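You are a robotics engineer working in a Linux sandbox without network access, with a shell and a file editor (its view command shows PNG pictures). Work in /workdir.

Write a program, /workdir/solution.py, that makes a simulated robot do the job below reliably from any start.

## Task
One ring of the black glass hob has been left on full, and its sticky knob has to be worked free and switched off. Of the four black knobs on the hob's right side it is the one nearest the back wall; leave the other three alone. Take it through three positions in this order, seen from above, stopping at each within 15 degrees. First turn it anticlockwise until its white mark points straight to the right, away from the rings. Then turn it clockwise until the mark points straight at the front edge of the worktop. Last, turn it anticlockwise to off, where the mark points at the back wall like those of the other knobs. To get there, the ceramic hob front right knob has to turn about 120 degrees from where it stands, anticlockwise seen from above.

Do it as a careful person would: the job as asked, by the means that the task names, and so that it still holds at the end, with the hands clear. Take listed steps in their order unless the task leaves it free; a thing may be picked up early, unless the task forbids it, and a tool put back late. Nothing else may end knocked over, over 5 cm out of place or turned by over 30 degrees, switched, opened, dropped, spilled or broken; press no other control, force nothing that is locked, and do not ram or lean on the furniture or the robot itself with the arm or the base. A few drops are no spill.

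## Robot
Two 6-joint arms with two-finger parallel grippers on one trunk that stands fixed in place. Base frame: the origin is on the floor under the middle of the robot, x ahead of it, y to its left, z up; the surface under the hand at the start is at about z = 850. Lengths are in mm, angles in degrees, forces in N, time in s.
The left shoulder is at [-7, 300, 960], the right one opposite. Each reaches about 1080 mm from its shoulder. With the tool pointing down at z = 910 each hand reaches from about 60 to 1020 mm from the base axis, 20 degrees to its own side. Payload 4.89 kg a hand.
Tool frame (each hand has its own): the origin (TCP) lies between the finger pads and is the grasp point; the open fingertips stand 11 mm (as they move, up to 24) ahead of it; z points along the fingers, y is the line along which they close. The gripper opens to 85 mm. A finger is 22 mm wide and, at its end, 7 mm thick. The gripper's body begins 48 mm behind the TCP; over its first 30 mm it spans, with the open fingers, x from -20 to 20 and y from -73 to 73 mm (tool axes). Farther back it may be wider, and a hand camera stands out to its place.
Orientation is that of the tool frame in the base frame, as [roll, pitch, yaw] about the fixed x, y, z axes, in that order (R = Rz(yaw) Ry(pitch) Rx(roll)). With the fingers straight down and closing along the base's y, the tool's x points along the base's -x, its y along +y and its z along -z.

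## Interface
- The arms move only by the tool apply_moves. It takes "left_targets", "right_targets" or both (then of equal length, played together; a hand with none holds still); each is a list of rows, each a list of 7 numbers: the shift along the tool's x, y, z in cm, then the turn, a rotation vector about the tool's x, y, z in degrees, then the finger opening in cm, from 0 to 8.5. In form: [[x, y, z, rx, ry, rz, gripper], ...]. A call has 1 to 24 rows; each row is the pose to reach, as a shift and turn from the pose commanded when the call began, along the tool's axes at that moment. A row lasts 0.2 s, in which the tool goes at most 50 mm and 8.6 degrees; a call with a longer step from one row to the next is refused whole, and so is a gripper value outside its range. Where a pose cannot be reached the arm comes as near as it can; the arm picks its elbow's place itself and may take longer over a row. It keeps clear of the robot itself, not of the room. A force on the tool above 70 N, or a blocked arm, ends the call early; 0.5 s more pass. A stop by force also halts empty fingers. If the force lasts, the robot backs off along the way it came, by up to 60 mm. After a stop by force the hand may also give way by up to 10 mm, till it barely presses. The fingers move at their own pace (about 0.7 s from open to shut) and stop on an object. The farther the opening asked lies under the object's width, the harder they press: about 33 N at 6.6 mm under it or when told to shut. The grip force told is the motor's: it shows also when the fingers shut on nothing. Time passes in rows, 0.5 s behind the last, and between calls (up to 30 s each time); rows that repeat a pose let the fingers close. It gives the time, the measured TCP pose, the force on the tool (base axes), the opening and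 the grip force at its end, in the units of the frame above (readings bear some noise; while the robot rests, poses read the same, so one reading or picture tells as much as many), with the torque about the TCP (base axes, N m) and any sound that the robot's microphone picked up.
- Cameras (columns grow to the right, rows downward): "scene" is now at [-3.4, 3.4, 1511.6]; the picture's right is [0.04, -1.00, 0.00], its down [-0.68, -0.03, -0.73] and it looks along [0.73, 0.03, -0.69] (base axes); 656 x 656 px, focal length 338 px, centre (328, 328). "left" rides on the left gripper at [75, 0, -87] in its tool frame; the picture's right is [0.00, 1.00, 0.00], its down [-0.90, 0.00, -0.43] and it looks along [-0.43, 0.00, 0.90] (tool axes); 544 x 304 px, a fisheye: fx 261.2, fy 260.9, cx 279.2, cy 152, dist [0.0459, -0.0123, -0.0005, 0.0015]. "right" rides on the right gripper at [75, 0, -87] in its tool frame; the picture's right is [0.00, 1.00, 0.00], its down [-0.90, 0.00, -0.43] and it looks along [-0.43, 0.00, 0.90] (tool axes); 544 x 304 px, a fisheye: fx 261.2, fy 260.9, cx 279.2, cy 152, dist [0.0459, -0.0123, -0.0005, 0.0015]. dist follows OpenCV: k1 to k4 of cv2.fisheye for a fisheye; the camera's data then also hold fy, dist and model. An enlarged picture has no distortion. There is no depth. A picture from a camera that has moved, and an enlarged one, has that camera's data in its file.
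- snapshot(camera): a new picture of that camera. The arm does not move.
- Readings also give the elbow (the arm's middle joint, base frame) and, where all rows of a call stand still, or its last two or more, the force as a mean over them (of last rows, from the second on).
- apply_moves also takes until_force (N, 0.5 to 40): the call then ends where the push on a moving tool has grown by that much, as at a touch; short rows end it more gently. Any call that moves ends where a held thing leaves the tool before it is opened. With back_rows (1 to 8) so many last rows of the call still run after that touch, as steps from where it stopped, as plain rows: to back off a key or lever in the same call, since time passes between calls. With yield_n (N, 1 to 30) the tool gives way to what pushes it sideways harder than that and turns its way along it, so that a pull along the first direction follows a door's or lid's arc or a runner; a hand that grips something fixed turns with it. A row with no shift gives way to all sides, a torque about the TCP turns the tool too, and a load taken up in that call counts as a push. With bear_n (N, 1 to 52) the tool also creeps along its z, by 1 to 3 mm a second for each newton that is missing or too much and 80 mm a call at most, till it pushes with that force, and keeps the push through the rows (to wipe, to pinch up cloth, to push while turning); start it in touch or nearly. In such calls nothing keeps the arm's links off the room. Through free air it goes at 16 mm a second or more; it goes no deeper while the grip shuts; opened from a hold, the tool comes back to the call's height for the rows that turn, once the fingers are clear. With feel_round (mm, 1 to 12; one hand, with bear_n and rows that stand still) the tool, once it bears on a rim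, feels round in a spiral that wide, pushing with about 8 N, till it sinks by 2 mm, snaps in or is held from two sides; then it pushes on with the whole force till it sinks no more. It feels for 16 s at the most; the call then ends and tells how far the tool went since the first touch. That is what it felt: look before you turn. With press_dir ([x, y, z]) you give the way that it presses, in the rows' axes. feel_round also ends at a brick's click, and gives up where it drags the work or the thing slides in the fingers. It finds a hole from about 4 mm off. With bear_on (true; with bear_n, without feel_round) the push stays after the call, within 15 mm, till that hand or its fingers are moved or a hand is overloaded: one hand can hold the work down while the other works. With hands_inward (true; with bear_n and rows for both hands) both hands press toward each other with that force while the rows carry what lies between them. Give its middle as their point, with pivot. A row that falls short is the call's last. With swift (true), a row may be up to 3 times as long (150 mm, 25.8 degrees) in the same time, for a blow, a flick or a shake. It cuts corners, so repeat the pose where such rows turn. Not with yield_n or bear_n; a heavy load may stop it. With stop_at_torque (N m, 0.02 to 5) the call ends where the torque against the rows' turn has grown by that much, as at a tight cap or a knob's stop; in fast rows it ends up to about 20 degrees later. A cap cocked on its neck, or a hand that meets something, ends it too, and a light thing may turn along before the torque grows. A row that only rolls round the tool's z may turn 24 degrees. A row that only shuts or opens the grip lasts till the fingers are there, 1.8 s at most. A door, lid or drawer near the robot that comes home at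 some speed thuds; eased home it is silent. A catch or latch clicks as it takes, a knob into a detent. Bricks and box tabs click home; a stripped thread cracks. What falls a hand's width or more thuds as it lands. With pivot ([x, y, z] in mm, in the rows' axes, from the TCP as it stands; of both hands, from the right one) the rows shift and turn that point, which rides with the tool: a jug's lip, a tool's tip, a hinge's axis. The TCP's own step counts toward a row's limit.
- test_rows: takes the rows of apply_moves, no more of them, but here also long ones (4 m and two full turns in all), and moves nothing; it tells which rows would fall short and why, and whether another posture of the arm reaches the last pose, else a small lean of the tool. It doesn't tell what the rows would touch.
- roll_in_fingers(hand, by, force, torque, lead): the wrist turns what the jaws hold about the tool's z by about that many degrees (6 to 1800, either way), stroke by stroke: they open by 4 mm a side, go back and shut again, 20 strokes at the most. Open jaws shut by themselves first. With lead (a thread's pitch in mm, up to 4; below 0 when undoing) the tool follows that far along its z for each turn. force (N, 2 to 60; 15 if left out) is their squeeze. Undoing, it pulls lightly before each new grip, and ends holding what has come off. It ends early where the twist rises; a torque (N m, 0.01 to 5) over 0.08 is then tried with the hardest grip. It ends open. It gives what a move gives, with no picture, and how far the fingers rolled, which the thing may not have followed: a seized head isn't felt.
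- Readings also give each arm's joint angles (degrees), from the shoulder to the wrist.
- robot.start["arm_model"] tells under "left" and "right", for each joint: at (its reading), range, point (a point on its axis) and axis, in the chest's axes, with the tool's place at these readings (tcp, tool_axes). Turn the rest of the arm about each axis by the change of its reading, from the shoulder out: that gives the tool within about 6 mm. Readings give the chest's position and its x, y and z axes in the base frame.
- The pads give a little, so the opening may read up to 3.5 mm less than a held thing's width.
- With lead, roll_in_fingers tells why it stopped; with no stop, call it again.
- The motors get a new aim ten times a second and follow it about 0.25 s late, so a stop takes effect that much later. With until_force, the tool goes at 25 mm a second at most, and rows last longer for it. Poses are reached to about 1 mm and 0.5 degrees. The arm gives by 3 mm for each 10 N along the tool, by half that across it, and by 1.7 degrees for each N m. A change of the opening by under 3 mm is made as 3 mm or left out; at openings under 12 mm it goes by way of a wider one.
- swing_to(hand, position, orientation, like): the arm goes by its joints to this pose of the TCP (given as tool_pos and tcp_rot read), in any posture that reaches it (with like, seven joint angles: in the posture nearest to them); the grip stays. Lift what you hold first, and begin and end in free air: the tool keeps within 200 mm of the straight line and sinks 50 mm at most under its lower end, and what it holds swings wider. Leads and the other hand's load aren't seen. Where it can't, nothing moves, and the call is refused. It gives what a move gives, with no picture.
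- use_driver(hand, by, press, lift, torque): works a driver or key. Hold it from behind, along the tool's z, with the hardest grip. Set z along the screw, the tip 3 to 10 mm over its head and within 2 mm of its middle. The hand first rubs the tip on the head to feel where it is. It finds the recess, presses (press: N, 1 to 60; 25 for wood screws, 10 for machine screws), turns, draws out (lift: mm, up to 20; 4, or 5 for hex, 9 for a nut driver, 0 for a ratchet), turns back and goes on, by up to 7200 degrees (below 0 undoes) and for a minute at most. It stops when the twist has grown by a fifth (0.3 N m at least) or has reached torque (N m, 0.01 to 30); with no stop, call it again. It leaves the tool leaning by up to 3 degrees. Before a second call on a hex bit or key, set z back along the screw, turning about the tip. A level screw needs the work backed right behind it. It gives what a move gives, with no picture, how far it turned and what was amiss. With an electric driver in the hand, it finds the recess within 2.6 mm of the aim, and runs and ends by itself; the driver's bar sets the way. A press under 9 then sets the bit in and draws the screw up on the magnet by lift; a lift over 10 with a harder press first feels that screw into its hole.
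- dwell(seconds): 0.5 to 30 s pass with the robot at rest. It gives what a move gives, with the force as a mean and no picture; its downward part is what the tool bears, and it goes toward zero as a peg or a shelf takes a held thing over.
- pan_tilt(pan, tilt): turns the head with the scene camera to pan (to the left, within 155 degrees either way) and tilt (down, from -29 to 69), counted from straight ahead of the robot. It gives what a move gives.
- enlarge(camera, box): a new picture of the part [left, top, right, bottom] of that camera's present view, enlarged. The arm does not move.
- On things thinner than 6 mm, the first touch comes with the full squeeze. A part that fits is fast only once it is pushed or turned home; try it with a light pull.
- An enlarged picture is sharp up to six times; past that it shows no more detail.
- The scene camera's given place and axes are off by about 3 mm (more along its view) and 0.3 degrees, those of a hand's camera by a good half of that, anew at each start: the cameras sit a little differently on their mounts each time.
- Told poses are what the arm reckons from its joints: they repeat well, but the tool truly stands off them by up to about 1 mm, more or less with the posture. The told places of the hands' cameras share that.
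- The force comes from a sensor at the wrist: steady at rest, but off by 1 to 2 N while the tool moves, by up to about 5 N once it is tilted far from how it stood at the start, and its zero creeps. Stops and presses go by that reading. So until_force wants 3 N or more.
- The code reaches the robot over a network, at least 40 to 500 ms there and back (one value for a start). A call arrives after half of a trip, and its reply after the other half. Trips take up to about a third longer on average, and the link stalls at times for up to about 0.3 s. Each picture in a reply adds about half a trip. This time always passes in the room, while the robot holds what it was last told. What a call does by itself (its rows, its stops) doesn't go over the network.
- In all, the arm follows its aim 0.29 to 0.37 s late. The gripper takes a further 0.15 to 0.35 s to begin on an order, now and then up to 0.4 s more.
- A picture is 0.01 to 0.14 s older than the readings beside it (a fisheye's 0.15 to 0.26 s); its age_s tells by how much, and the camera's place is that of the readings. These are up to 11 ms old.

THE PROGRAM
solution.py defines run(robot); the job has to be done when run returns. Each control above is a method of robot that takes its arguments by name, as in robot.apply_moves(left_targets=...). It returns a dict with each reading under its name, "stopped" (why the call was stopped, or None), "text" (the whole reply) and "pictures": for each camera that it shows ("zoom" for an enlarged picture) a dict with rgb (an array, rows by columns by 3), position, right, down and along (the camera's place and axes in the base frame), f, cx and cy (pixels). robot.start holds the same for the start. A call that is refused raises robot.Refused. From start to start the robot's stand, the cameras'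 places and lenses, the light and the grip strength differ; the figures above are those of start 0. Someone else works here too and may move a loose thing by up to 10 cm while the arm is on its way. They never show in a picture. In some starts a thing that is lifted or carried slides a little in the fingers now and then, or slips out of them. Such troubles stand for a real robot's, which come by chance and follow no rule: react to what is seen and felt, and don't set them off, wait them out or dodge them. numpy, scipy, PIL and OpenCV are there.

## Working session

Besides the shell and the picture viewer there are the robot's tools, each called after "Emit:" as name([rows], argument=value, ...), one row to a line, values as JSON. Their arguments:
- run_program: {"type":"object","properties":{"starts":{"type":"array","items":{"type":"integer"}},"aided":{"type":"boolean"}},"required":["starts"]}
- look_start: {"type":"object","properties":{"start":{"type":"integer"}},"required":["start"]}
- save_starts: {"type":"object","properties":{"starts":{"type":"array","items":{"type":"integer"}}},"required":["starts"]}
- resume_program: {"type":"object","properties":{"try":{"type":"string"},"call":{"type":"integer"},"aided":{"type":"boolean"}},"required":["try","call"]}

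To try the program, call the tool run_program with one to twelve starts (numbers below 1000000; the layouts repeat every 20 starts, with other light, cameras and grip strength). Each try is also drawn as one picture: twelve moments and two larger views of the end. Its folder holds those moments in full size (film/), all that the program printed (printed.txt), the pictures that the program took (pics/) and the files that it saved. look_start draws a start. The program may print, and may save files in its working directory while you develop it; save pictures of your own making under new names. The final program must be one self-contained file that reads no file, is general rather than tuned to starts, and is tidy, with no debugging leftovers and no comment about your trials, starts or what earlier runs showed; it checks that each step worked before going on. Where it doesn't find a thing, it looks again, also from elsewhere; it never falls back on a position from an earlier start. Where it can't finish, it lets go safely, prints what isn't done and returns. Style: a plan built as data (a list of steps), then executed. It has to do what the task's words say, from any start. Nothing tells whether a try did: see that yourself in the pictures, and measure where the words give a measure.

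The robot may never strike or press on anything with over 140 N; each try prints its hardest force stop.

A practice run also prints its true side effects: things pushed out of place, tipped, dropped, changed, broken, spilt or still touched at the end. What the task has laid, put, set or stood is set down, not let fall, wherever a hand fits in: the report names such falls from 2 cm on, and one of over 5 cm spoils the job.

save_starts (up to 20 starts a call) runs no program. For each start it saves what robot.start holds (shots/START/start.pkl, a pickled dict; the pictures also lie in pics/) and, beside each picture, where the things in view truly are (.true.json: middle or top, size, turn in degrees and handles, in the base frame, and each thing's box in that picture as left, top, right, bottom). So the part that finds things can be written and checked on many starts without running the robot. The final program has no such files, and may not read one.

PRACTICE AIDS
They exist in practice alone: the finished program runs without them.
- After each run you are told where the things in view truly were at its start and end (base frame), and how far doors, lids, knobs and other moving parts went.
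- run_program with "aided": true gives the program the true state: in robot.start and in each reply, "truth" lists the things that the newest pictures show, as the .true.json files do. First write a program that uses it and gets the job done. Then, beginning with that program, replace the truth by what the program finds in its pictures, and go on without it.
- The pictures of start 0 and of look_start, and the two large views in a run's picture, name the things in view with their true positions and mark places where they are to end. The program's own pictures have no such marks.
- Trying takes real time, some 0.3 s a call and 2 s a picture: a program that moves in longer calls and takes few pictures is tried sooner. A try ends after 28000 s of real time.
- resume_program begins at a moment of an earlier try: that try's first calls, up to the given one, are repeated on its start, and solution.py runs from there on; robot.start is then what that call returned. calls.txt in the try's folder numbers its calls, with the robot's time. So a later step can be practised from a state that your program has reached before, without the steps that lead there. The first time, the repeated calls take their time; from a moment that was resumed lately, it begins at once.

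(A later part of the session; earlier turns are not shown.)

View /workdir/pics/r875.png

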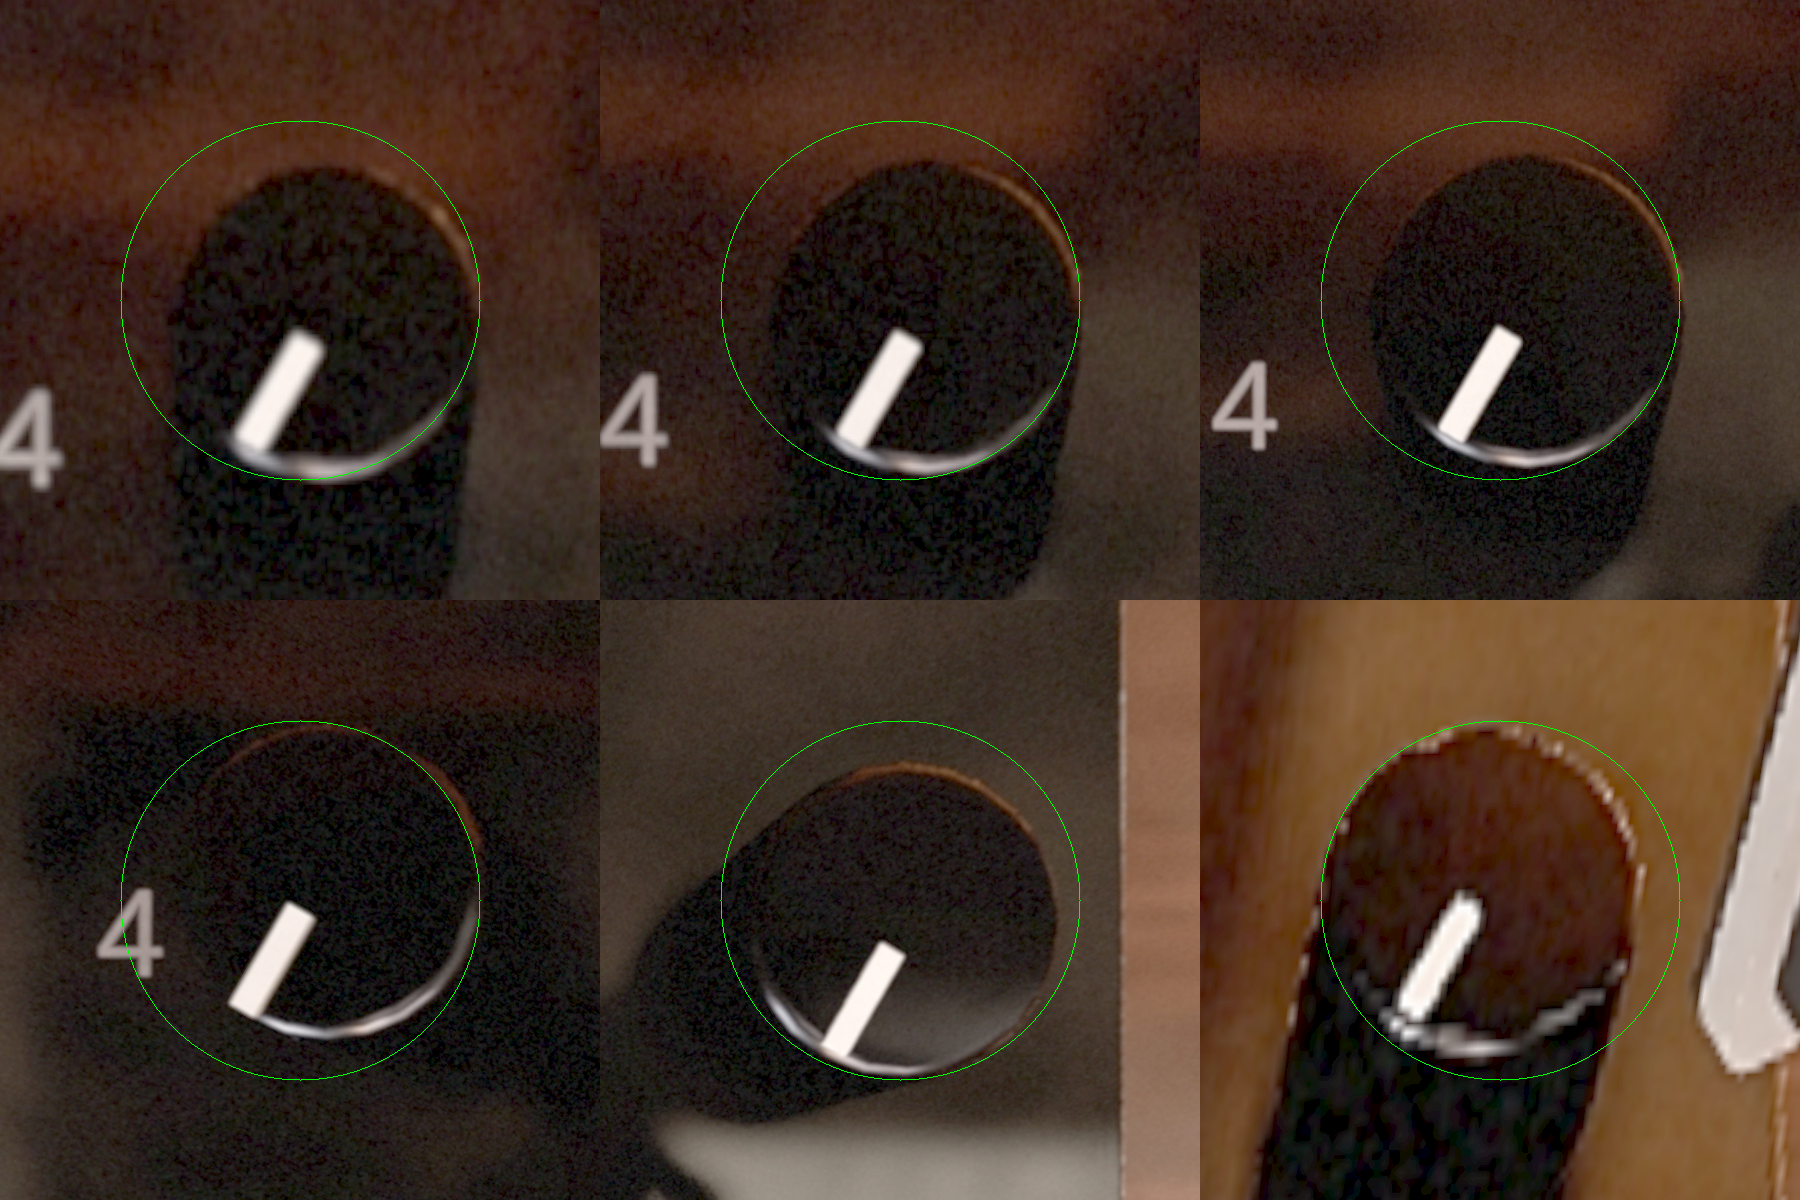

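```bash
cd /workdir; cat > solution.py <<'E'
import numpy as np, pickle
from scipy.spatial.transform import Rotation as Rot
def down(yaw=0,tilt=0):
    return Rot.from_euler('z',yaw,degrees=True)*Rot.from_euler('y',tilt,degrees=True)*Rot.from_euler('xyz',[180,0,180],degrees=True)
class A:
    def __init__(s,robot):
        s.r=robot; s.last=robot.start
        s.p,s.R=np.array(s.last['right_tool_pos']),Rot.from_euler('xyz',s.last['right_tcp_rot'],degrees=True)
    def go(s,p,R,g,step=30,**k):
        p0,R0=s.p,s.R
        d=R0.inv().apply(np.array(p)-p0); rv=(R0.inv()*R).as_rotvec(degrees=True)
        n=int(max(1,np.ceil(np.linalg.norm(d)/step),np.ceil(np.linalg.norm(rv)/6)))
        rows=[[*(d*i/n/10),*(rv*i/n),g/10] for i in range(1,n+1)]
        L=s.last=s.r.apply_moves(right_targets=[[float(x) for x in r] for r in rows],**k)
        s.p,s.R=np.array(p,float),R
        s.show(L)
        return s.last
    def show(s,L):
        print(L['clock'],L['stopped'],L['right_tool_pos'],L['right_tcp_rot'],'F',L['right_force'],'T',L['right_wrist_torque'],L['right_width'],L['right_grasp_force'],[l for l in L['text'].split('\n') if not l.startswith(('left','right','chest','head','clock'))])
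    def see(s):
        z=s.r.enlarge(camera='right',box=[190,120,370,300])
        print('   truth',[t['now'] for t in z['truth'] if 'hob' in t['name']])
def run(robot):
    a=A(robot)
    k=[t for t in robot.start['truth'] if 'front right knob' in t['name']][0]
    c=np.array(k['centre'])
    p=a.p
    a.go([p[0],p[1],1020],down(),85)
    a.go([c[0]-90,c[1],1020],down(),85)
    a.go([c[0],c[1],920],down(-105),46)
    a.go([c[0],c[1],881],down(-105),46,step=10)
    a.see()
    a.go([c[0],c[1],881],down(-105),0)
    a.show(robot.dwell(seconds=0.5))
    a.see()
    for y in (-95,-85,-75,-45,-15,15):
        a.go([c[0],c[1],881],down(y),0)
        a.see()
    a.show(robot.dwell(seconds=1))
    for y in (-30,-75):
        a.go([c[0],c[1],881],down(y),0)
        a.see()
    a.show(robot.dwell(seconds=1))
    for y in (0,60,90,100,105):
        a.go([c[0],c[1],881],down(y),0)
        a.see()
    a.go([c[0],c[1],881],down(105),46)
    a.see()
    a.go([c[0],c[1],960],down(105),46)
    a.see()
E
```

```text
(no output)
```

Emit:
run_program(starts=[0], aided=true)

```text
start 0: the program ran to its end; ended at 47 s after 40 calls; force stops 0; side effects: none; picture: runs/003_start0/film.png
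truly, at the start (base frame, mm): ceramic hob front right knob middle [754.0, -192.0, 865.0], turned to 210.0 degrees (shut 0.0, open 210.0); ceramic hob front left knob middle [580.0, -192.0, 865.0], turned to 0.0 degrees (shut 0.0, open 210.0); ceramic hob back left knob middle [638.0, -192.0, 865.0], turned to 0.0 degrees (shut 0.0, open 210.0); ceramic hob back right knob middle [696.0, -192.0, 865.0], turned to 0.0 degrees (shut 0.0, open 210.0); oven temperature dial middle [492.0, -101.0, 736.0], turned to 0.0 degrees (shut 0.0, open 270.0); cooker hood visor middle [639.0, 62.0, 1509.0], slid to 0.0 (shut 0.0, open 90.0); oven mode dial middle [492.0, 214.0, 736.0], turned to 0.0 degrees (shut 0.0, open 180.0)
truly, at the end (base frame, mm): ceramic hob front right knob middle [754.0, -192.0, 865.0], turned to 0.0 degrees (shut 0.0, open 210.0); ceramic hob back right knob middle [696.0, -192.0, 865.0], turned to 0.0 degrees (shut 0.0, open 210.0); ceramic hob back left knob middle [638.0, -192.0, 865.0], turned to 0.0 degrees (shut 0.0, open 210.0); ceramic hob front left knob middle [580.0, -192.0, 865.0], turned to 0.0 degrees (shut 0.0, open 210.0); oven temperature dial middle [492.0, -101.0, 736.0], turned to 0.0 degrees (shut 0.0, open 270.0); wine crate lid middle [1074.0, 25.0, 932.0], turned -90.0 degrees; carving board middle [1062.0, -450.0, 1000.0], turned -90.0 degrees; cooker hood visor middle [639.0, 62.0, 1509.0], slid to 0.0 (shut 0.0, open 90.0); oven mode dial middle [492.0, 214.0, 736.0], turned to 0.0 degrees (shut 0.0, open 180.0)
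truly, parts that move: ceramic hob front right knob turns from 0 (shut) to 210 (open) degrees: 210 at the start, -0 to 210 on the way, 0 at the end; ceramic hob front left knob turns from 0 (shut) to 210 (open) degrees: 0 at the start, 0 to 0 on the way, 0 at the end; ceramic hob back left knob turns from 0 (shut) to 210 (open) degrees: 0 at the start, 0 to 0 on the way, 0 at the end; ceramic hob back right knob turns from 0 (shut) to 210 (open) degrees: 0 at the start, 0 to 0 on the way, 0 at the end; oven temperature dial turns from 0 (shut) to 270 (open) degrees: 0 at the start, 0 to 0 on the way, 0 at the end; cooker hood visor slides from 0 (shut) to 90 (open) mm: 0 at the start, 0 to 0 on the way, 0 at the end; oven mode dial turns from 0 (shut) to 180 (open) degrees: 0 at the start, 0 to 0 on the way, 0 at the end
, 0.0, 75.0] F [4.8, 0.6, 0.2] T [0.01, 0.33, -0.02] 31.6 33.1 []
   truth [209.9, 0.0, 0.0, 0.0]
15.0 None [754.4, -191.6, 881.1] [179.8, 0.0, 84.8] F [0.1, 0.5, 0.5] T [-0.08, 0.15, -0.09] 31.6 32.6 []
   truth [200.0, 0.0, 0.0, 0.0]
16.4 None [754.2, -191.6, 881.0] [179.8, 0.0, 94.8] F [-0.5, 0.0, 1.8] T [-0.11, 0.52, -0.13] 31.6 32.9 []
   truth [189.9, 0.0, 0.0, 0.0]
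17.8 None [754.0, -191.7, 881.0] [179.9, 0.0, 104.9] F [-1.7, 0.2, 1.7] T [-0.11, 0.11, -0.12] 31.6 32.9 []
   truth [179.7, 0.0, 0.0, 0.0]
19.8 None [753.3, -192.1, 881.0] [-179.9, -0.2, 134.7] F [-3.5, -0.8, 0.5] T [0.36, -0.33, -0.08] 31.6 32.7 []
   truth [149.7, 0.0, 0.0, 0.0]
22.0 None [753.0, -192.5, 880.9] [-179.6, -0.2, 164.7] F [-2.9, -1.4, 0.6] T [-0.33, 0.1, -0.04] 31.6 32.3 ['heard: click']
   truth [119.6, 0.0, 0.0, 0.0]
24.0 None [753.2, -193.3, 880.8] [-179.8, -0.3, -165.4] F [-3.9, -2.5, 1.4] T [0.04, 0.14, -0.02] 31.6 32.9 []
   truth [89.6, 0.0, 0.0, 0.0]
25.9 None [753.2, -193.4, 880.8] [-179.9, -0.4, -165.2] F [-3.4, -3.1, 1.1] T [-0.19, 0.03, 0.03] 31.6 32.6 []
28.2 None [753.4, -192.3, 880.9] [-179.8, 0.0, 150.4] F [-5.2, -2.4, 1.9] T [-0.12, 0.0, 0.01] 31.6 32.2 []
   truth [133.5, 0.0, 0.0, 0.0]
30.8 None [754.0, -191.8, 880.8] [-179.9, 0.2, 105.3] F [-0.1, 0.9, 0.1] T [0.01, -0.33, 0.08] 31.6 32.3 ['heard: click']
   truth [178.0, 0.0, 0.0, 0.0]
32.7 None [754.0, -191.8, 880.8] [-179.9, 0.1, 105.1] F [-0.8, 0.8, 0.2] T [0.17, -0.69, -0.07] 31.6 31.7 []
36.0 None [753.3, -192.7, 880.6] [-179.7, -0.2, 180.0] F [-3.9, -1.9, 0.1] T [-0.65, -0.1, -0.13] 31.6 32.6 ['heard: click']
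   truth [102.8, 0.0, 0.0, 0.0]
39.0 None [753.9, -193.6, 880.8] [179.9, -0.5, -120.3] F [-2.9, -5.3, 0.6] T [-0.11, 0.05, -0.12] 31.6 32.0 ['heard: click']
   truth [42.9, 0.0, 0.0, 0.0]
41.2 None [754.4, -193.6, 880.7] [179.8, -0.4, -90.2] F [-2.5, -4.6, 1.8] T [-0.2, -0.21, -0.13] 31.6 31.7 []
   truth [12.5, 0.0, 0.0, 0.0]
42.6 None [754.5, -193.7, 880.9] [179.7, -0.4, -79.9] F [-1.4, -4.4, 0.9] T [-0.08, -0.13, -0.02] 31.6 32.4 []
   truth [2.1, 0.0, 0.0, 0.0]
43.8 None [754.4, -193.3, 880.8] [179.7, -0.2, -76.2] F [-0.5, -3.3, 0.6] T [-0.16, -0.01, -0.75] 31.6 32.3 ['heard: click']
   truth [-0.0, 0.0, 0.0, 0.0]
45.4 None [754.2, -191.3, 880.6] [179.7, -0.2, -74.9] F [-0.9, 0.3, -0.2] T [-0.05, -0.15, -0.01] 46.5 0.0 []
   truth [0.0, 0.0, 0.0, 0.0]
47.0 None [754.4, -191.7, 960.6] [179.8, -0.2, -75.0] F [-0.5, 0.3, 0.0] T [-0.05, -0.08, -0.03] 46.5 0.0 []
   truth [0.0, 0.0, 0.0, 0.0]
```

```bash
cd /workdir; cat $(ls -d runs/*|tail -1)/printed.txt
```

```text
1.8 None [476.1, -296.6, 1020.1] [-180.0, 0.0, 179.9] F [-0.4, 0.2, 1.0] T [-0.02, -0.08, 0.01] 85.2 0.1 []
4.1 None [663.8, -191.5, 1019.5] [-179.9, -0.1, 179.9] F [-0.5, 0.0, 0.2] T [-0.01, -0.09, 0.0] 85.2 0.0 []
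8.5 None [754.1, -191.8, 920.5] [-179.9, 0.1, 75.1] F [-0.7, 0.5, 0.2] T [-0.08, -0.12, 0.0] 45.9 0.1 []
10.1 None [754.1, -191.6, 881.2] [-179.9, 0.1, 75.2] F [-0.8, 0.0, 0.0] T [-0.01, -0.11, 0.0] 45.9 0.0 []
   truth [210.0, 0.0, 0.0, 0.0]
12.5 None [754.5, -191.7, 881.1] [179.8, 0.0, 75.0] F [2.7, 0.5, 1.4] T [0.03, 0.41, -0.05] 31.6 32.8 []
13.7 None [754.5, -191.7, 881.1] [179.7, 0.0, 75.0] F [4.8, 0.6, 0.2] T [0.01, 0.33, -0.02] 31.6 33.1 []
   truth [209.9, 0.0, 0.0, 0.0]
15.0 None [754.4, -191.6, 881.1] [179.8, 0.0, 84.8] F [0.1, 0.5, 0.5] T [-0.08, 0.15, -0.09] 31.6 32.6 []
   truth [200.0, 0.0, 0.0, 0.0]
16.4 None [754.2, -191.6, 881.0] [179.8, 0.0, 94.8] F [-0.5, 0.0, 1.8] T [-0.11, 0.52, -0.13] 31.6 32.9 []
   truth [189.9, 0.0, 0.0, 0.0]
17.8 None [754.0, -191.7, 881.0] [179.9, 0.0, 104.9] F [-1.7, 0.2, 1.7] T [-0.11, 0.11, -0.12] 31.6 32.9 []
   truth [179.7, 0.0, 0.0, 0.0]
19.8 None [753.3, -192.1, 881.0] [-179.9, -0.2, 134.7] F [-3.5, -0.8, 0.5] T [0.36, -0.33, -0.08] 31.6 32.7 []
   truth [149.7, 0.0, 0.0, 0.0]
22.0 None [753.0, -192.5, 880.9] [-179.6, -0.2, 164.7] F [-2.9, -1.4, 0.6] T [-0.33, 0.1, -0.04] 31.6 32.3 ['heard: click']
   truth [119.6, 0.0, 0.0, 0.0]
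24.0 None [753.2, -193.3, 880.8] [-179.8, -0.3, -165.4] F [-3.9, -2.5, 1.4] T [0.04, 0.14, -0.02] 31.6 32.9 []
   truth [89.6, 0.0, 0.0, 0.0]
25.9 None [753.2, -193.4, 880.8] [-179.9, -0.4, -165.2] F [-3.4, -3.1, 1.1] T [-0.19, 0.03, 0.03] 31.6 32.6 []
28.2 None [753.4, -192.3, 880.9] [-179.8, 0.0, 150.4] F [-5.2, -2.4, 1.9] T [-0.12, 0.0, 0.01] 31.6 32.2 []
   truth [133.5, 0.0, 0.0, 0.0]
30.8 None [754.0, -191.8, 880.8] [-179.9, 0.2, 105.3] F [-0.1, 0.9, 0.1] T [0.01, -0.33, 0.08] 31.6 32.3 ['heard: click']
   truth [178.0, 0.0, 0.0, 0.0]
32.7 None [754.0, -191.8, 880.8] [-179.9, 0.1, 105.1] F [-0.8, 0.8, 0.2] T [0.17, -0.69, -0.07] 31.6 31.7 []
36.0 None [753.3, -192.7, 880.6] [-179.7, -0.2, 180.0] F [-3.9, -1.9, 0.1] T [-0.65, -0.1, -0.13] 31.6 32.6 ['heard: click']
   truth [102.8, 0.0, 0.0, 0.0]
39.0 None [753.9, -193.6, 880.8] [179.9, -0.5, -120.3] F [-2.9, -5.3, 0.6] T [-0.11, 0.05, -0.12] 31.6 32.0 ['heard: click']
   truth [42.9, 0.0, 0.0, 0.0]
41.2 None [754.4, -193.6, 880.7] [179.8, -0.4, -90.2] F [-2.5, -4.6, 1.8] T [-0.2, -0.21, -0.13] 31.6 31.7 []
   truth [12.5, 0.0, 0.0, 0.0]
42.6 None [754.5, -193.7, 880.9] [179.7, -0.4, -79.9] F [-1.4, -4.4, 0.9] T [-0.08, -0.13, -0.02] 31.6 32.4 []
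   truth [2.1, 0.0, 0.0, 0.0]
43.8 None [754.4, -193.3, 880.8] [179.7, -0.2, -76.2] F [-0.5, -3.3, 0.6] T [-0.16, -0.01, -0.75] 31.6 32.3 ['heard: click']
   truth [-0.0, 0.0, 0.0, 0.0]
45.4 None [754.2, -191.3, 880.6] [179.7, -0.2, -74.9] F [-0.9, 0.3, -0.2] T [-0.05, -0.15, -0.01] 46.5 0.0 []
   truth [0.0, 0.0, 0.0, 0.0]
47.0 None [754.4, -191.7, 960.6] [179.8, -0.2, -75.0] F [-0.5, 0.3, 0.0] T [-0.05, -0.08, -0.03] 46.5 0.0 []
   truth [0.0, 0.0, 0.0, 0.0]
```

```bash
cd /workdir; python -c "
from PIL import Image; import numpy as np,glob
fs=sorted(glob.glob('runs/003_start0/pics/*zoom.png'))
W=Image.new('RGB',(1800,900))
for i,f in enumerate(fs[:18]):
    W.paste(Image.open(f).resize((300,300)),(300*(i%6),300*(i//6)))
W.save('pics/z.png')"
```

```text
(no output)
```

View /workdir/pics/z.png

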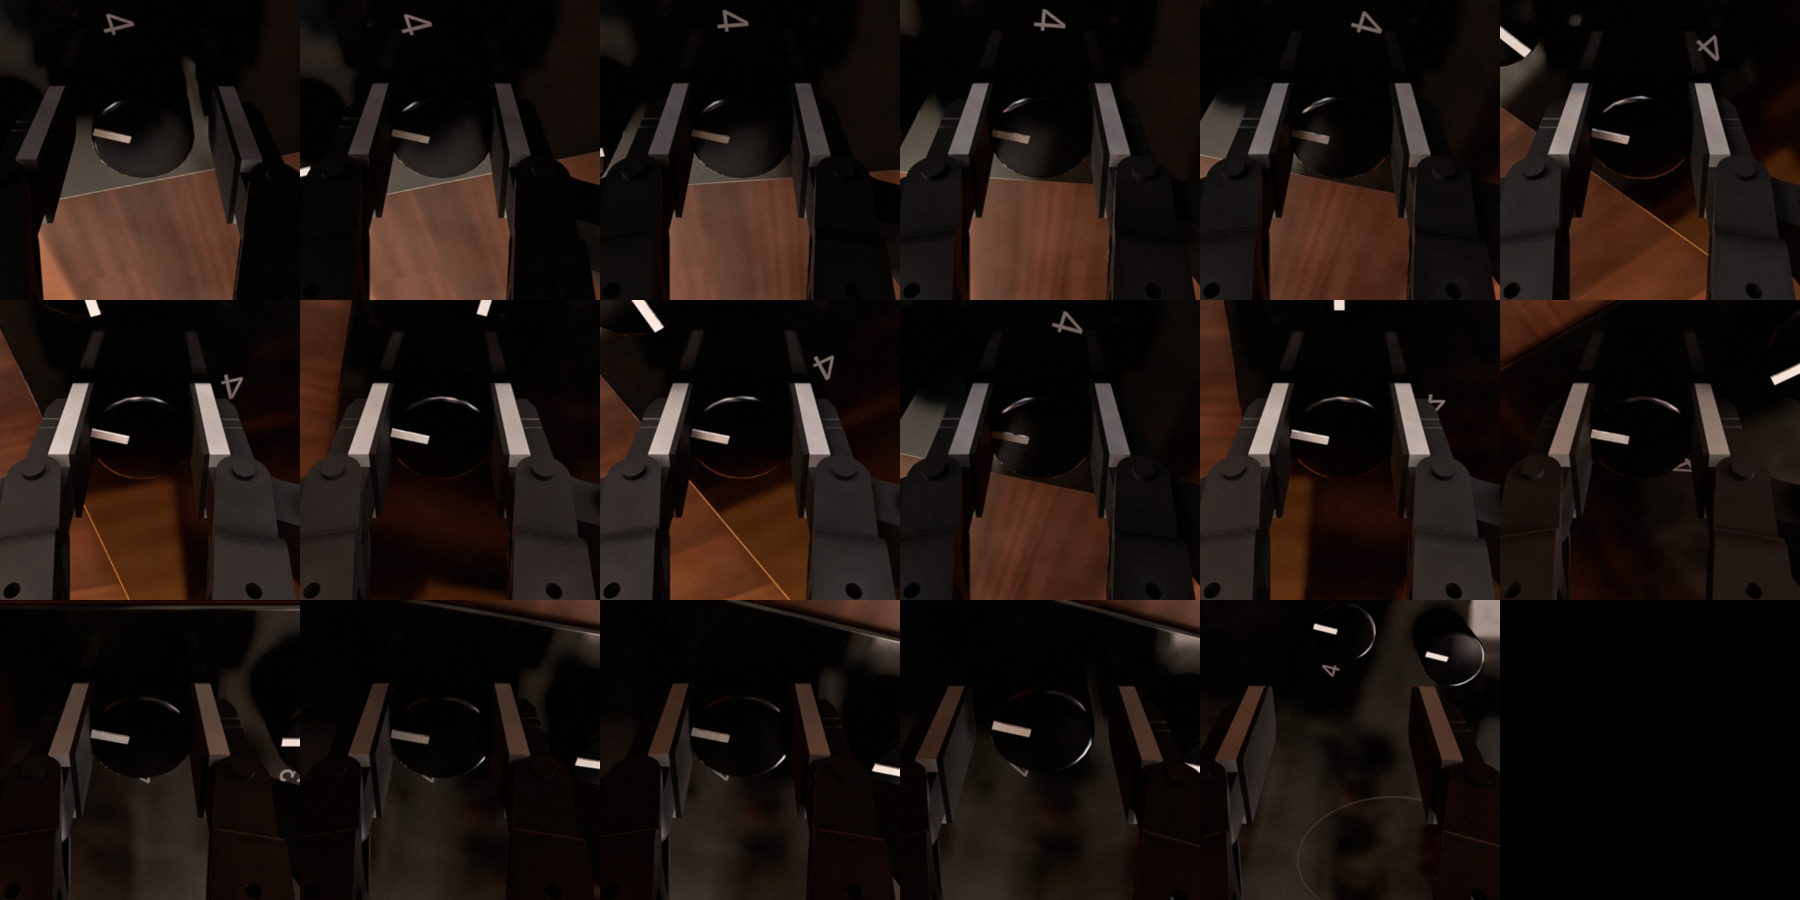

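```bash
cd /workdir; cat > main.py <<'E'
"""Works the hob's rearmost knob through three positions and leaves it at off.

Lengths are in mm, angles in degrees. A heading counts anticlockwise from the
base's x axis, seen from above. A setting tells how far the knob's mark stands
clockwise from off, where it points at the back wall.
"""
from collections import namedtuple
from itertools import permutations

import cv2
import numpy as np
from scipy.ndimage import gaussian_filter1d, maximum_filter
from scipy.spatial.transform import Rotation

# The hob's controls.
WORKTOP_Z = 850.0
KNOB_RISE = 25.0              # rough height of the knobs' tops over the worktop
KNOB_WIDTHS = (26.0, 38.0)    # what the closed fingers may read on a knob
KNOB_SPACINGS = (40.0, 85.0)
MARK_INNER, MARK_OUTER = 3.1, 15.1    # the white bar's ends, from the knob's axis
MARK_LENGTH = MARK_OUTER - MARK_INNER
MARK_MIDDLE = (MARK_OUTER + MARK_INNER) / 2
OFF, RIGHT, FRONT = 0.0, 90.0, 180.0
ANTICLOCKWISE, CLOCKWISE = 1, -1

# The hand. Heights are those of the TCP over the knobs' tops.
SURVEY_HEIGHT = 140.0         # keeps the wrist under the wall cupboards
SURVEY_SETBACK = 105.0        # puts the whole row into the hand camera's view
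HOVER_HEIGHT = 45.0
GRIP_HEIGHT = 8.0
WIDE, NARROW, SHUT = 85.0, 46.0, 0.0  # NARROW fits in between two knobs
GRIP_YAW = -80.0              # leaves the wrist room for the whole way to off
YAW_LIMIT = 150.0
TORQUE_LIMIT = 0.7
ON_TARGET, TOLERATED = 2.0, 8.0

# Where to look for the knobs: (camera, middle of the searched part of the worktop).
LOOKOUTS = [
    ("scene", (720, -200)), ("right", (720, -200)),
    ("scene", (720, -450)), ("scene", (720, 50)),
    ("right", (720, -350)), ("right", (720, -80)),
]
# Close views of the knob: (shift toward the wall, the hand's yaw).
CLOSE_VIEWS = [(-30, 0), (50, 0), (0, GRIP_YAW + 180), (0, GRIP_YAW)]

GRID_STEP = 0.6
BAR_AXES = np.arange(0, 180, 10)
MIN_CONTRAST = 10.0

Mark = namedtuple("Mark", "hub heading contrast")
Row = namedtuple("Row", "wall marks")


class StepFailed(Exception):
    """A step did not bring about what it should."""


# ---------------------------------------------------------------- geometry

def unit(heading):
    return np.array([np.cos(np.radians(heading)), np.sin(np.radians(heading)), 0.0])


def heading_of(vector):
    return float(np.degrees(np.arctan2(vector[1], vector[0])))


def wrap(angle, low=-180.0):
    return (angle - low) % 360.0 + low


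def raised(point, height):
    return np.asarray(point, float) + [0.0, 0.0, height]


def fingers_down(yaw):
    return Rotation.from_euler("xyz", [180, 0, 180 + yaw], degrees=True)


def project(camera, points):
    """Pixel columns and rows of points given in the base frame."""
    rays = np.asarray(points) - camera["position"]
    depth = np.maximum(rays @ camera["along"], 1e-6)
    x, y = rays @ camera["right"] / depth, rays @ camera["down"] / depth
    if camera.get("model") == "fisheye":
        radius = np.maximum(np.hypot(x, y), 1e-9)
        angle = np.arctan(radius)
        bent = angle * np.polyval([*camera["dist"][::-1], 1.0], angle ** 2)
        x, y = x * bent / radius, y * bent / radius
    return camera["cx"] + camera["f"] * x, camera["cy"] + camera.get("fy", camera["f"]) * y


def box_around(camera, centre, reach):
    """The part of the camera's picture that shows a level square about centre."""
    corners = [centre + [dx, dy, 0.0] for dx in (-reach, 0, reach) for dy in (-reach, 0, reach)]
    columns, rows = project(camera, corners)
    height, width = camera["rgb"].shape[:2]
    box = [columns.min(), rows.min(), columns.max(), rows.max()]
    return [int(v) for v in np.clip(box, 0, [width, height, width, height])]


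# ---------------------------------------------------------------- vision

def whiteness(picture, points):
    """The picture's weakest colour channel at a grid of points: high on white only."""
    columns, rows = project(picture, points)
    white = picture["rgb"].min(axis=2).astype(np.float32)
    return cv2.remap(white, columns.astype(np.float32), rows.astype(np.float32), cv2.INTER_LINEAR)


def bar_contrasts(picture, centre, reach):
    """A level grid about centre and, for each axis, how much a bar there outshines its flanks."""
    def square(half):
        steps = np.arange(-int(half / GRID_STEP), int(half / GRID_STEP) + 1) * GRID_STEP
        return np.stack([*np.meshgrid(steps, steps), np.zeros((len(steps),) * 2)], axis=-1)

    grid, window = centre + square(reach), square(8.0)
    top_view = whiteness(picture, grid)
    contrasts = []
    for axis in BAR_AXES:
        along, across = window @ unit(axis), window @ unit(axis + 90)
        means = []
        for shift in (0.0, -3.8, 3.8):
            strip = (abs(along) <= MARK_LENGTH / 2) & (abs(across - shift) <= 1.1)
            means.append(cv2.filter2D(top_view, -1, (strip / strip.sum()).astype(np.float32)))
        contrasts.append(means[0] - np.maximum(means[1], means[2]))
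    return grid, np.array(contrasts)


def fit_mark(picture, middle, heading):
    """Fits the bar's centre line and inner end; gives the knob's hub and the bar's heading."""
    along, across = np.arange(-10, 10.01, 0.2), np.arange(-3.6, 3.61, 0.1)
    body, inner_end = abs(along) <= 4.2, abs(along + MARK_LENGTH / 2) <= 2.5
    for _ in range(3):
        forward, sideways = unit(heading), unit(heading + 90)
        patch = whiteness(picture, middle + along[:, None, None] * forward + across[:, None] * sideways)
        cuts = cv2.GaussianBlur(patch, (0, 0), 1.5)[body]
        half = (cuts.max(axis=1) + np.maximum(cuts[:, 0], cuts[:, -1])) / 2
        weights = np.maximum(cuts - half[:, None], 0.0) + 1e-6
        slope, offset = np.polyfit(along[body], weights @ across / weights.sum(axis=1), 1)
        rise = gaussian_filter1d(patch[:, abs(across) <= 0.9].mean(axis=1), 2.0, order=1)
        start = along[inner_end][np.argmax(rise[inner_end])]
        middle = middle + offset * sideways + (start + MARK_LENGTH / 2) * forward
        heading += np.degrees(np.arctan(slope))
    return middle - MARK_MIDDLE * unit(heading), wrap(heading)


def find_mark(picture, hub, slack):
    """The mark of the knob whose top has its middle within slack of hub, or None."""
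    grid, contrasts = bar_contrasts(picture, hub, MARK_OUTER + slack + 4.0)
    found = []
    for axis, contrast in zip(BAR_AXES, contrasts):
        for heading in (axis, axis + 180):
            near = np.linalg.norm(grid - hub - MARK_MIDDLE * unit(heading), axis=-1) <= slack
            best = np.argmax(contrast[near])
            found.append((contrast[near][best], float(heading), grid[near][best]))
    contrast, heading, middle = max(found, key=lambda bar: bar[0])
    rival = max(bar[0] for bar in found if abs(wrap(bar[1] - heading)) > 50)
    if contrast < max(MIN_CONTRAST, 1.3 * rival):
        return None
    return Mark(*fit_mark(picture, middle, heading), contrast)


def find_row(picture, centre, reach):
    """Four evenly spaced knobs, from front to back, the first three of them at off; or None."""
    grid, contrasts = bar_contrasts(picture, centre, reach)
    strongest = contrasts[abs(wrap(2 * BAR_AXES)) <= 60].max(axis=0)
    peaks = (strongest == maximum_filter(strongest, int(15 / GRID_STEP))) & (strongest > MIN_CONTRAST)
    bars = grid[peaks][np.argsort(-strongest[peaks])[:60]]
    rows = []
    for first, third in permutations(bars, 2):
        step = (third - first) / 2
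        wall = heading_of(step)
        if abs(wall) > 30 or not KNOB_SPACINGS[0] < np.linalg.norm(step) < KNOB_SPACINGS[1]:
            continue
        if np.linalg.norm(bars - first - step, axis=1).min() > 3.5:
            continue
        marks = [find_mark(picture, first - MARK_MIDDLE * unit(wall) + i * step, 5.0) for i in range(4)]
        if all(marks) and all(abs(wrap(mark.heading - wall)) < 20 for mark in marks[:3]):
            rows.append(Row(heading_of(marks[3].hub - marks[0].hub), marks))

    def faintest(row):
        return min(mark.contrast for mark in row.marks)

    rows = [row for row in rows if faintest(row) > 0.25 * max(mark.contrast for mark in row.marks)]
    return max(rows, key=faintest, default=None)


def triangulate(sightings):
    """The hub, the hand camera's mounting error (tool frame) and the worst misfit.

    A sighting is (hub as seen at a guessed height, camera position, tool rotation).
    The mounting error turns with the hand while the knob stays, which tells them apart.
    """
    matrix, seen = [], []
    for hub, eye, rotation in sightings:
        slope = (hub - eye)[:2] / (hub - eye)[2]
        matrix.append(np.column_stack([np.eye(2), -slope, -rotation.as_matrix()[:2, :2]]))
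        seen.append(hub[:2] - slope * hub[2])
    matrix, seen = np.vstack(matrix), np.concatenate(seen)
    solution = np.linalg.lstsq(matrix, seen, rcond=None)[0]
    return solution[:3], np.append(solution[3:], 0.0), abs(matrix @ solution - seen).max()


# ---------------------------------------------------------------- the right hand

class Hand:
    CAMERA_AXES = ("right", "down", "along")

    def __init__(self, robot):
        self.robot = robot
        self.reading = robot.start
        self.opening = WIDE
        self.lens = robot.start["pictures"]["right"]
        to_tool = self.rotation.inv()
        self.mount = {axis: to_tool.apply(self.lens[axis]) for axis in self.CAMERA_AXES}
        self.mount_place = to_tool.apply(self.lens["position"] - self.position)
        self.mount_error = np.zeros(3)

    @property
    def position(self):
        return np.array(self.reading["right_tool_pos"], float)

    @property
    def rotation(self):
        return Rotation.from_euler("xyz", self.reading["right_tcp_rot"], degrees=True)

    @property
    def yaw(self):
        return heading_of(self.rotation.apply([-1.0, 0.0, 0.0]))

    def play(self, steps, **stops):
        """Plays (shift, turn) steps in the tool's axes, then settles; True unless it was stopped."""
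        rows = [[float(v) for v in (*(shift / 10), *turn, self.opening / 10)] for shift, turn in steps]
        self.reading = self.robot.apply_moves(right_targets=rows + rows[-1:], **stops)
        return not self.reading["stopped"]

    def head_for(self, position, yaw, pace, **stops):
        """One call's worth of the straight way to a fingers-down pose; True unless it was stopped."""
        to_tool, start_yaw = self.rotation.inv(), self.yaw
        shift = to_tool.apply(position - self.position)
        count = int(max(np.linalg.norm(shift) / pace, abs(yaw - start_yaw) / 7.5)) + 1
        turns = [to_tool * fingers_down(start_yaw + (yaw - start_yaw) * i / count) for i in range(count + 1)]
        steps = [(shift * i / count, turns[i].as_rotvec(degrees=True)) for i in range(1, count + 1)]
        return self.play(steps[:22], **stops)

    def move_to(self, position, yaw):
        for _ in range(4):
            if not self.head_for(position, yaw, 30.0):
                raise StepFailed(f"the arm was stopped on its way ({self.reading['stopped']})")
            if np.linalg.norm(position - self.position) < 1.5 and abs(yaw - self.yaw) < 1.5:
                return
        raise StepFailed(f"the hand does not reach {np.round(position).tolist()}")

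    def move_to_height(self, z):
        self.move_to(np.append(self.position[:2], z), self.yaw)

    def set_opening(self, opening):
        self.opening = opening
        self.play([(np.zeros(3), np.zeros(3))] * 2)

    def roll(self, angle, **stops):
        """Turns about the fingers' axis, anticlockwise seen from above."""
        count = min(max(int(abs(angle) / 6) + 1, 3), 23)
        self.play([(np.zeros(3), [0, 0, -angle * i / count]) for i in range(1, count + 1)], **stops)

    def look_at(self, centre, reach):
        """An enlarged picture of what lies about centre, corrected for the mounting error."""
        camera = {**self.lens, "position": self.position + self.rotation.apply(self.mount_place)}
        camera.update({axis: self.rotation.apply(self.mount[axis]) for axis in self.CAMERA_AXES})
        picture = self.robot.enlarge(camera="right", box=box_around(camera, centre, reach))["pictures"]["zoom"]
        return {**picture, "position": picture["position"] + self.rotation.apply(self.mount_error)}


# ---------------------------------------------------------------- the steps

class Job:
    def __init__(self, robot):
        self.robot = robot
        self.hand = Hand(robot)
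        self.hub = None       # middle of the knob's top
        self.wall = None      # heading of the back wall
        self.spacing = None
        self.setting = None

    def setting_of(self, mark):
        return wrap(self.wall - mark.heading, low=-75.0)

    def row_from_head(self, centre):
        ray = centre - self.robot.start["pictures"]["scene"]["position"]
        tilt = np.degrees(np.arctan2(-ray[2], np.hypot(ray[0], ray[1])))
        self.robot.pan_tilt(pan=heading_of(ray), tilt=float(tilt))
        camera = self.robot.snapshot(camera="scene")["pictures"]["scene"]
        picture = self.robot.enlarge(camera="scene", box=box_around(camera, centre, 200.0))["pictures"]["zoom"]
        return find_row(picture, centre, 260.0)

    def row_from_hand(self, centre, over, reach):
        """Looks for the row about centre, with the hand at survey height over the given point."""
        station = raised(over, SURVEY_HEIGHT)
        self.hand.move_to_height(station[2])
        self.hand.move_to(station, 0.0)
        return find_row(self.hand.look_at(centre, reach), centre, reach + 15.0)

    def survey_row(self, hub, wall, spacing):
        """A good view of the row whose rearmost knob is about at hub, or None."""
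        centre = hub - 1.5 * spacing * unit(wall)
        for sideways in (0.0, -30.0, 25.0):
            over = hub - SURVEY_SETBACK * unit(wall) + sideways * unit(wall + 90)
            row = self.row_from_hand(centre, over, 1.5 * spacing + 35.0)
            if row:
                return row
        return None

    def adopt(self, row):
        self.hub, self.wall = row.marks[3].hub, row.wall
        self.spacing = np.linalg.norm(row.marks[3].hub - row.marks[0].hub) / 3
        self.setting = self.setting_of(row.marks[3])

    def find_knobs(self):
        for camera, place in LOOKOUTS:
            centre = np.array([*place, WORKTOP_Z + KNOB_RISE])
            if camera == "scene":
                row = self.row_from_head(centre)
            else:
                row = self.row_from_hand(centre, centre - [100.0, 0.0, 0.0], 200.0)
            if row:
                self.adopt(row)
                row = self.survey_row(self.hub, self.wall, self.spacing)
            if row:
                self.adopt(row)
                return
        raise StepFailed("no row of four knobs is to be seen")

    def measure_knob(self):
        for height in (HOVER_HEIGHT, HOVER_HEIGHT + 15.0, HOVER_HEIGHT + 30.0):
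            sightings = []
            for shift, yaw in CLOSE_VIEWS:
                self.hand.move_to(raised(self.hub + shift * unit(self.wall), height), yaw)
                picture = self.hand.look_at(self.hub, 30.0)
                mark = find_mark(picture, self.hub, 8.0)
                if mark:
                    sightings.append((mark.hub, picture["position"], self.hand.rotation))
                    self.setting = self.setting_of(mark)
            if len(sightings) == len(CLOSE_VIEWS):
                hub, mount_error, misfit = triangulate(sightings)
                if misfit < 1.2 and np.linalg.norm(hub - self.hub) < 20.0:
                    self.hub = hub
                    self.hand.mount_error += mount_error
                    return
        raise StepFailed("the close views of the knob do not agree")

    def lower_round_knob(self, yaw):
        """Brings the half-open fingers down beside the knob; False if they land on it."""
        self.hand.set_opening(NARROW)
        self.hand.move_to(raised(self.hub, HOVER_HEIGHT), yaw)
        if self.hand.head_for(raised(self.hub, GRIP_HEIGHT), yaw, 5.0, until_force=6.0):
            return True
        if self.hand.position[2] > self.hub[2] + GRIP_HEIGHT + 7.0:
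            return False
        self.hand.move_to_height(self.hand.position[2] + 5.0)    # the tips met the glass
        return True

    def holds_knob(self):
        reading = self.hand.reading
        return KNOB_WIDTHS[0] < reading["right_width"] < KNOB_WIDTHS[1] and reading["right_grasp_force"] > 8.0

    def grip_knob(self, yaw):
        for attempt in range(3):
            if attempt:
                self.let_go()
                self.measure_knob()
            if self.lower_round_knob(yaw):
                self.hand.set_opening(SHUT)
                if self.holds_knob():
                    return
        raise StepFailed("the fingers do not get hold of the knob")

    def let_go(self):
        if self.hand.opening < NARROW:
            self.hand.set_opening(NARROW)
            if self.hand.reading["right_width"] < KNOB_WIDTHS[1]:
                raise StepFailed("the fingers do not open")
        if self.hub is not None and self.hand.position[2] < self.hub[2] + HOVER_HEIGHT - 2.0:
            self.hand.move_to_height(self.hub[2] + HOVER_HEIGHT)

    def read_setting(self):
        """Reads the mark between the fingers or, where it does not show there, from above."""
        mark = find_mark(self.hand.look_at(self.hub, 24.0), self.hub, 3.0)
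        if mark:
            self.setting = self.setting_of(mark)
        else:
            yaw = self.hand.yaw
            self.let_go()
            self.measure_knob()
            self.grip_knob(yaw)

    def turn_knob(self, setting, sense):
        """Turns by sight, in strokes that end a little short so as not to run into a stop."""
        self.read_setting()
        if sense * (self.setting - setting) < -TOLERATED:
            raise StepFailed(f"the mark is already past that position, at {self.setting:.0f} degrees")
        idle_strokes = 0
        for _ in range(12):
            rest = self.setting - setting
            if abs(rest) <= ON_TARGET or idle_strokes == 3:
                break
            stroke = 0.97 * rest - 0.5 * np.sign(rest)
            if abs(self.hand.yaw + stroke) > YAW_LIMIT or not self.holds_knob():
                self.let_go()
                self.grip_knob(-stroke / 2)
            self.hand.roll(stroke, stop_at_torque=TORQUE_LIMIT)
            self.read_setting()
            idle_strokes += abs(self.setting - setting) > abs(rest) - 1.0
        if abs(self.setting - setting) > TOLERATED:
            raise StepFailed(f"the knob does not follow; it stands {self.setting:.0f} degrees from off")
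        self.robot.dwell(seconds=1.5)
        print(f"  the mark stands {self.setting:.1f} degrees clockwise from off")

    def confirm_off(self):
        """Looks at the whole row with the hand clear, and turns again if the knob has sprung back."""
        for attempt in range(3):
            if attempt:
                self.grip_knob(0.0)
                self.turn_knob(OFF, ANTICLOCKWISE)
                self.let_go()
            row = self.survey_row(self.hub, self.wall, self.spacing)
            if not row:
                raise StepFailed("the row of knobs is not to be seen any more")
            settings = [self.setting_of(mark) for mark in row.marks]
            print("  the marks, front to back, stand at", np.round(settings, 1).tolist())
            if abs(settings[3] - OFF) <= TOLERATED:
                return
        raise StepFailed("the knob does not stay at off")


PLAN = [
    ("find the four knobs", Job.find_knobs, ()),
    ("measure the knob nearest the wall", Job.measure_knob, ()),
    ("grip the knob", Job.grip_knob, (GRIP_YAW,)),
    ("turn the mark anticlockwise to the right", Job.turn_knob, (RIGHT, ANTICLOCKWISE)),
    ("turn the mark clockwise to the front", Job.turn_knob, (FRONT, CLOCKWISE)),
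    ("turn the mark anticlockwise to off", Job.turn_knob, (OFF, ANTICLOCKWISE)),
    ("let go of the knob", Job.let_go, ()),
    ("confirm that the knob is off", Job.confirm_off, ()),
]


def run(robot):
    job = Job(robot)
    for index, (name, step, arguments) in enumerate(PLAN):
        print(name)
        try:
            step(job, *arguments)
        except (StepFailed, robot.Refused) as trouble:
            print(f"Stopped: {trouble}.")
            print("Not done:", "; ".join(left[0] for left in PLAN[index:]))
            try:
                job.let_go()
            except (StepFailed, robot.Refused) as further_trouble:
                print(f"The hand is not clear: {further_trouble}.")
            return
    print("Done: the knob is off and the hand is clear.")
E
cat > shim.py <<'E'


# ======== practice logger (never part of the final program)
_run=run
def run(robot):
    st={}
    def truth(r):
        for t in r.get('truth') or []:
            if 'front right knob' in t['name']: st['t']=t
    truth(robot.start)
    class P:
        start=robot.start; Refused=robot.Refused
        def __getattr__(s,n):
            def f(**k):
                r=getattr(robot,n)(**k)
                if n=='enlarge': truth(r)
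                if n=='apply_moves' and (r['stopped'] or r['right_width']<40):
                    print('     mv',r['stopped'],r['right_tool_pos'],'F',r['right_force'],'Tz',r['right_wrist_torque'][2],r['right_width'],r['right_grasp_force'])
                return r
            return f
    def wrapm(name,fn):
        o=getattr(Job,name)
        def w(self,*a):
            r=o(self,*a); fn(self); return r
        setattr(Job,name,w)
        for i,p in enumerate(PLAN):
            if p[1] is o: PLAN[i]=(p[0],w,p[2])
    def hub(j): print('   HUB err',(j.hub-np.array(st['t']['centre'])-[0,0,10]).round(2),'wall %.2f'%j.wall,'set %.1f'%j.setting,'mount',j.hand.mount_error.round(2))
    wrapm('adopt',hub);wrapm('measure_knob',hub)
    wrapm('read_setting',lambda j:print('   SET seen %.1f true %.1f'%(j.setting,st['t']['now'])))
    g=globals();ot=g['triangulate']
    def tri(s):
        r=ot(s);print('   misfit %.2f'%r[2]);return r
    g['triangulate']=tri
    _run(P())
E
cat main.py shim.py > solution.py; python -c "import solution"
```

```text
(no output)
```

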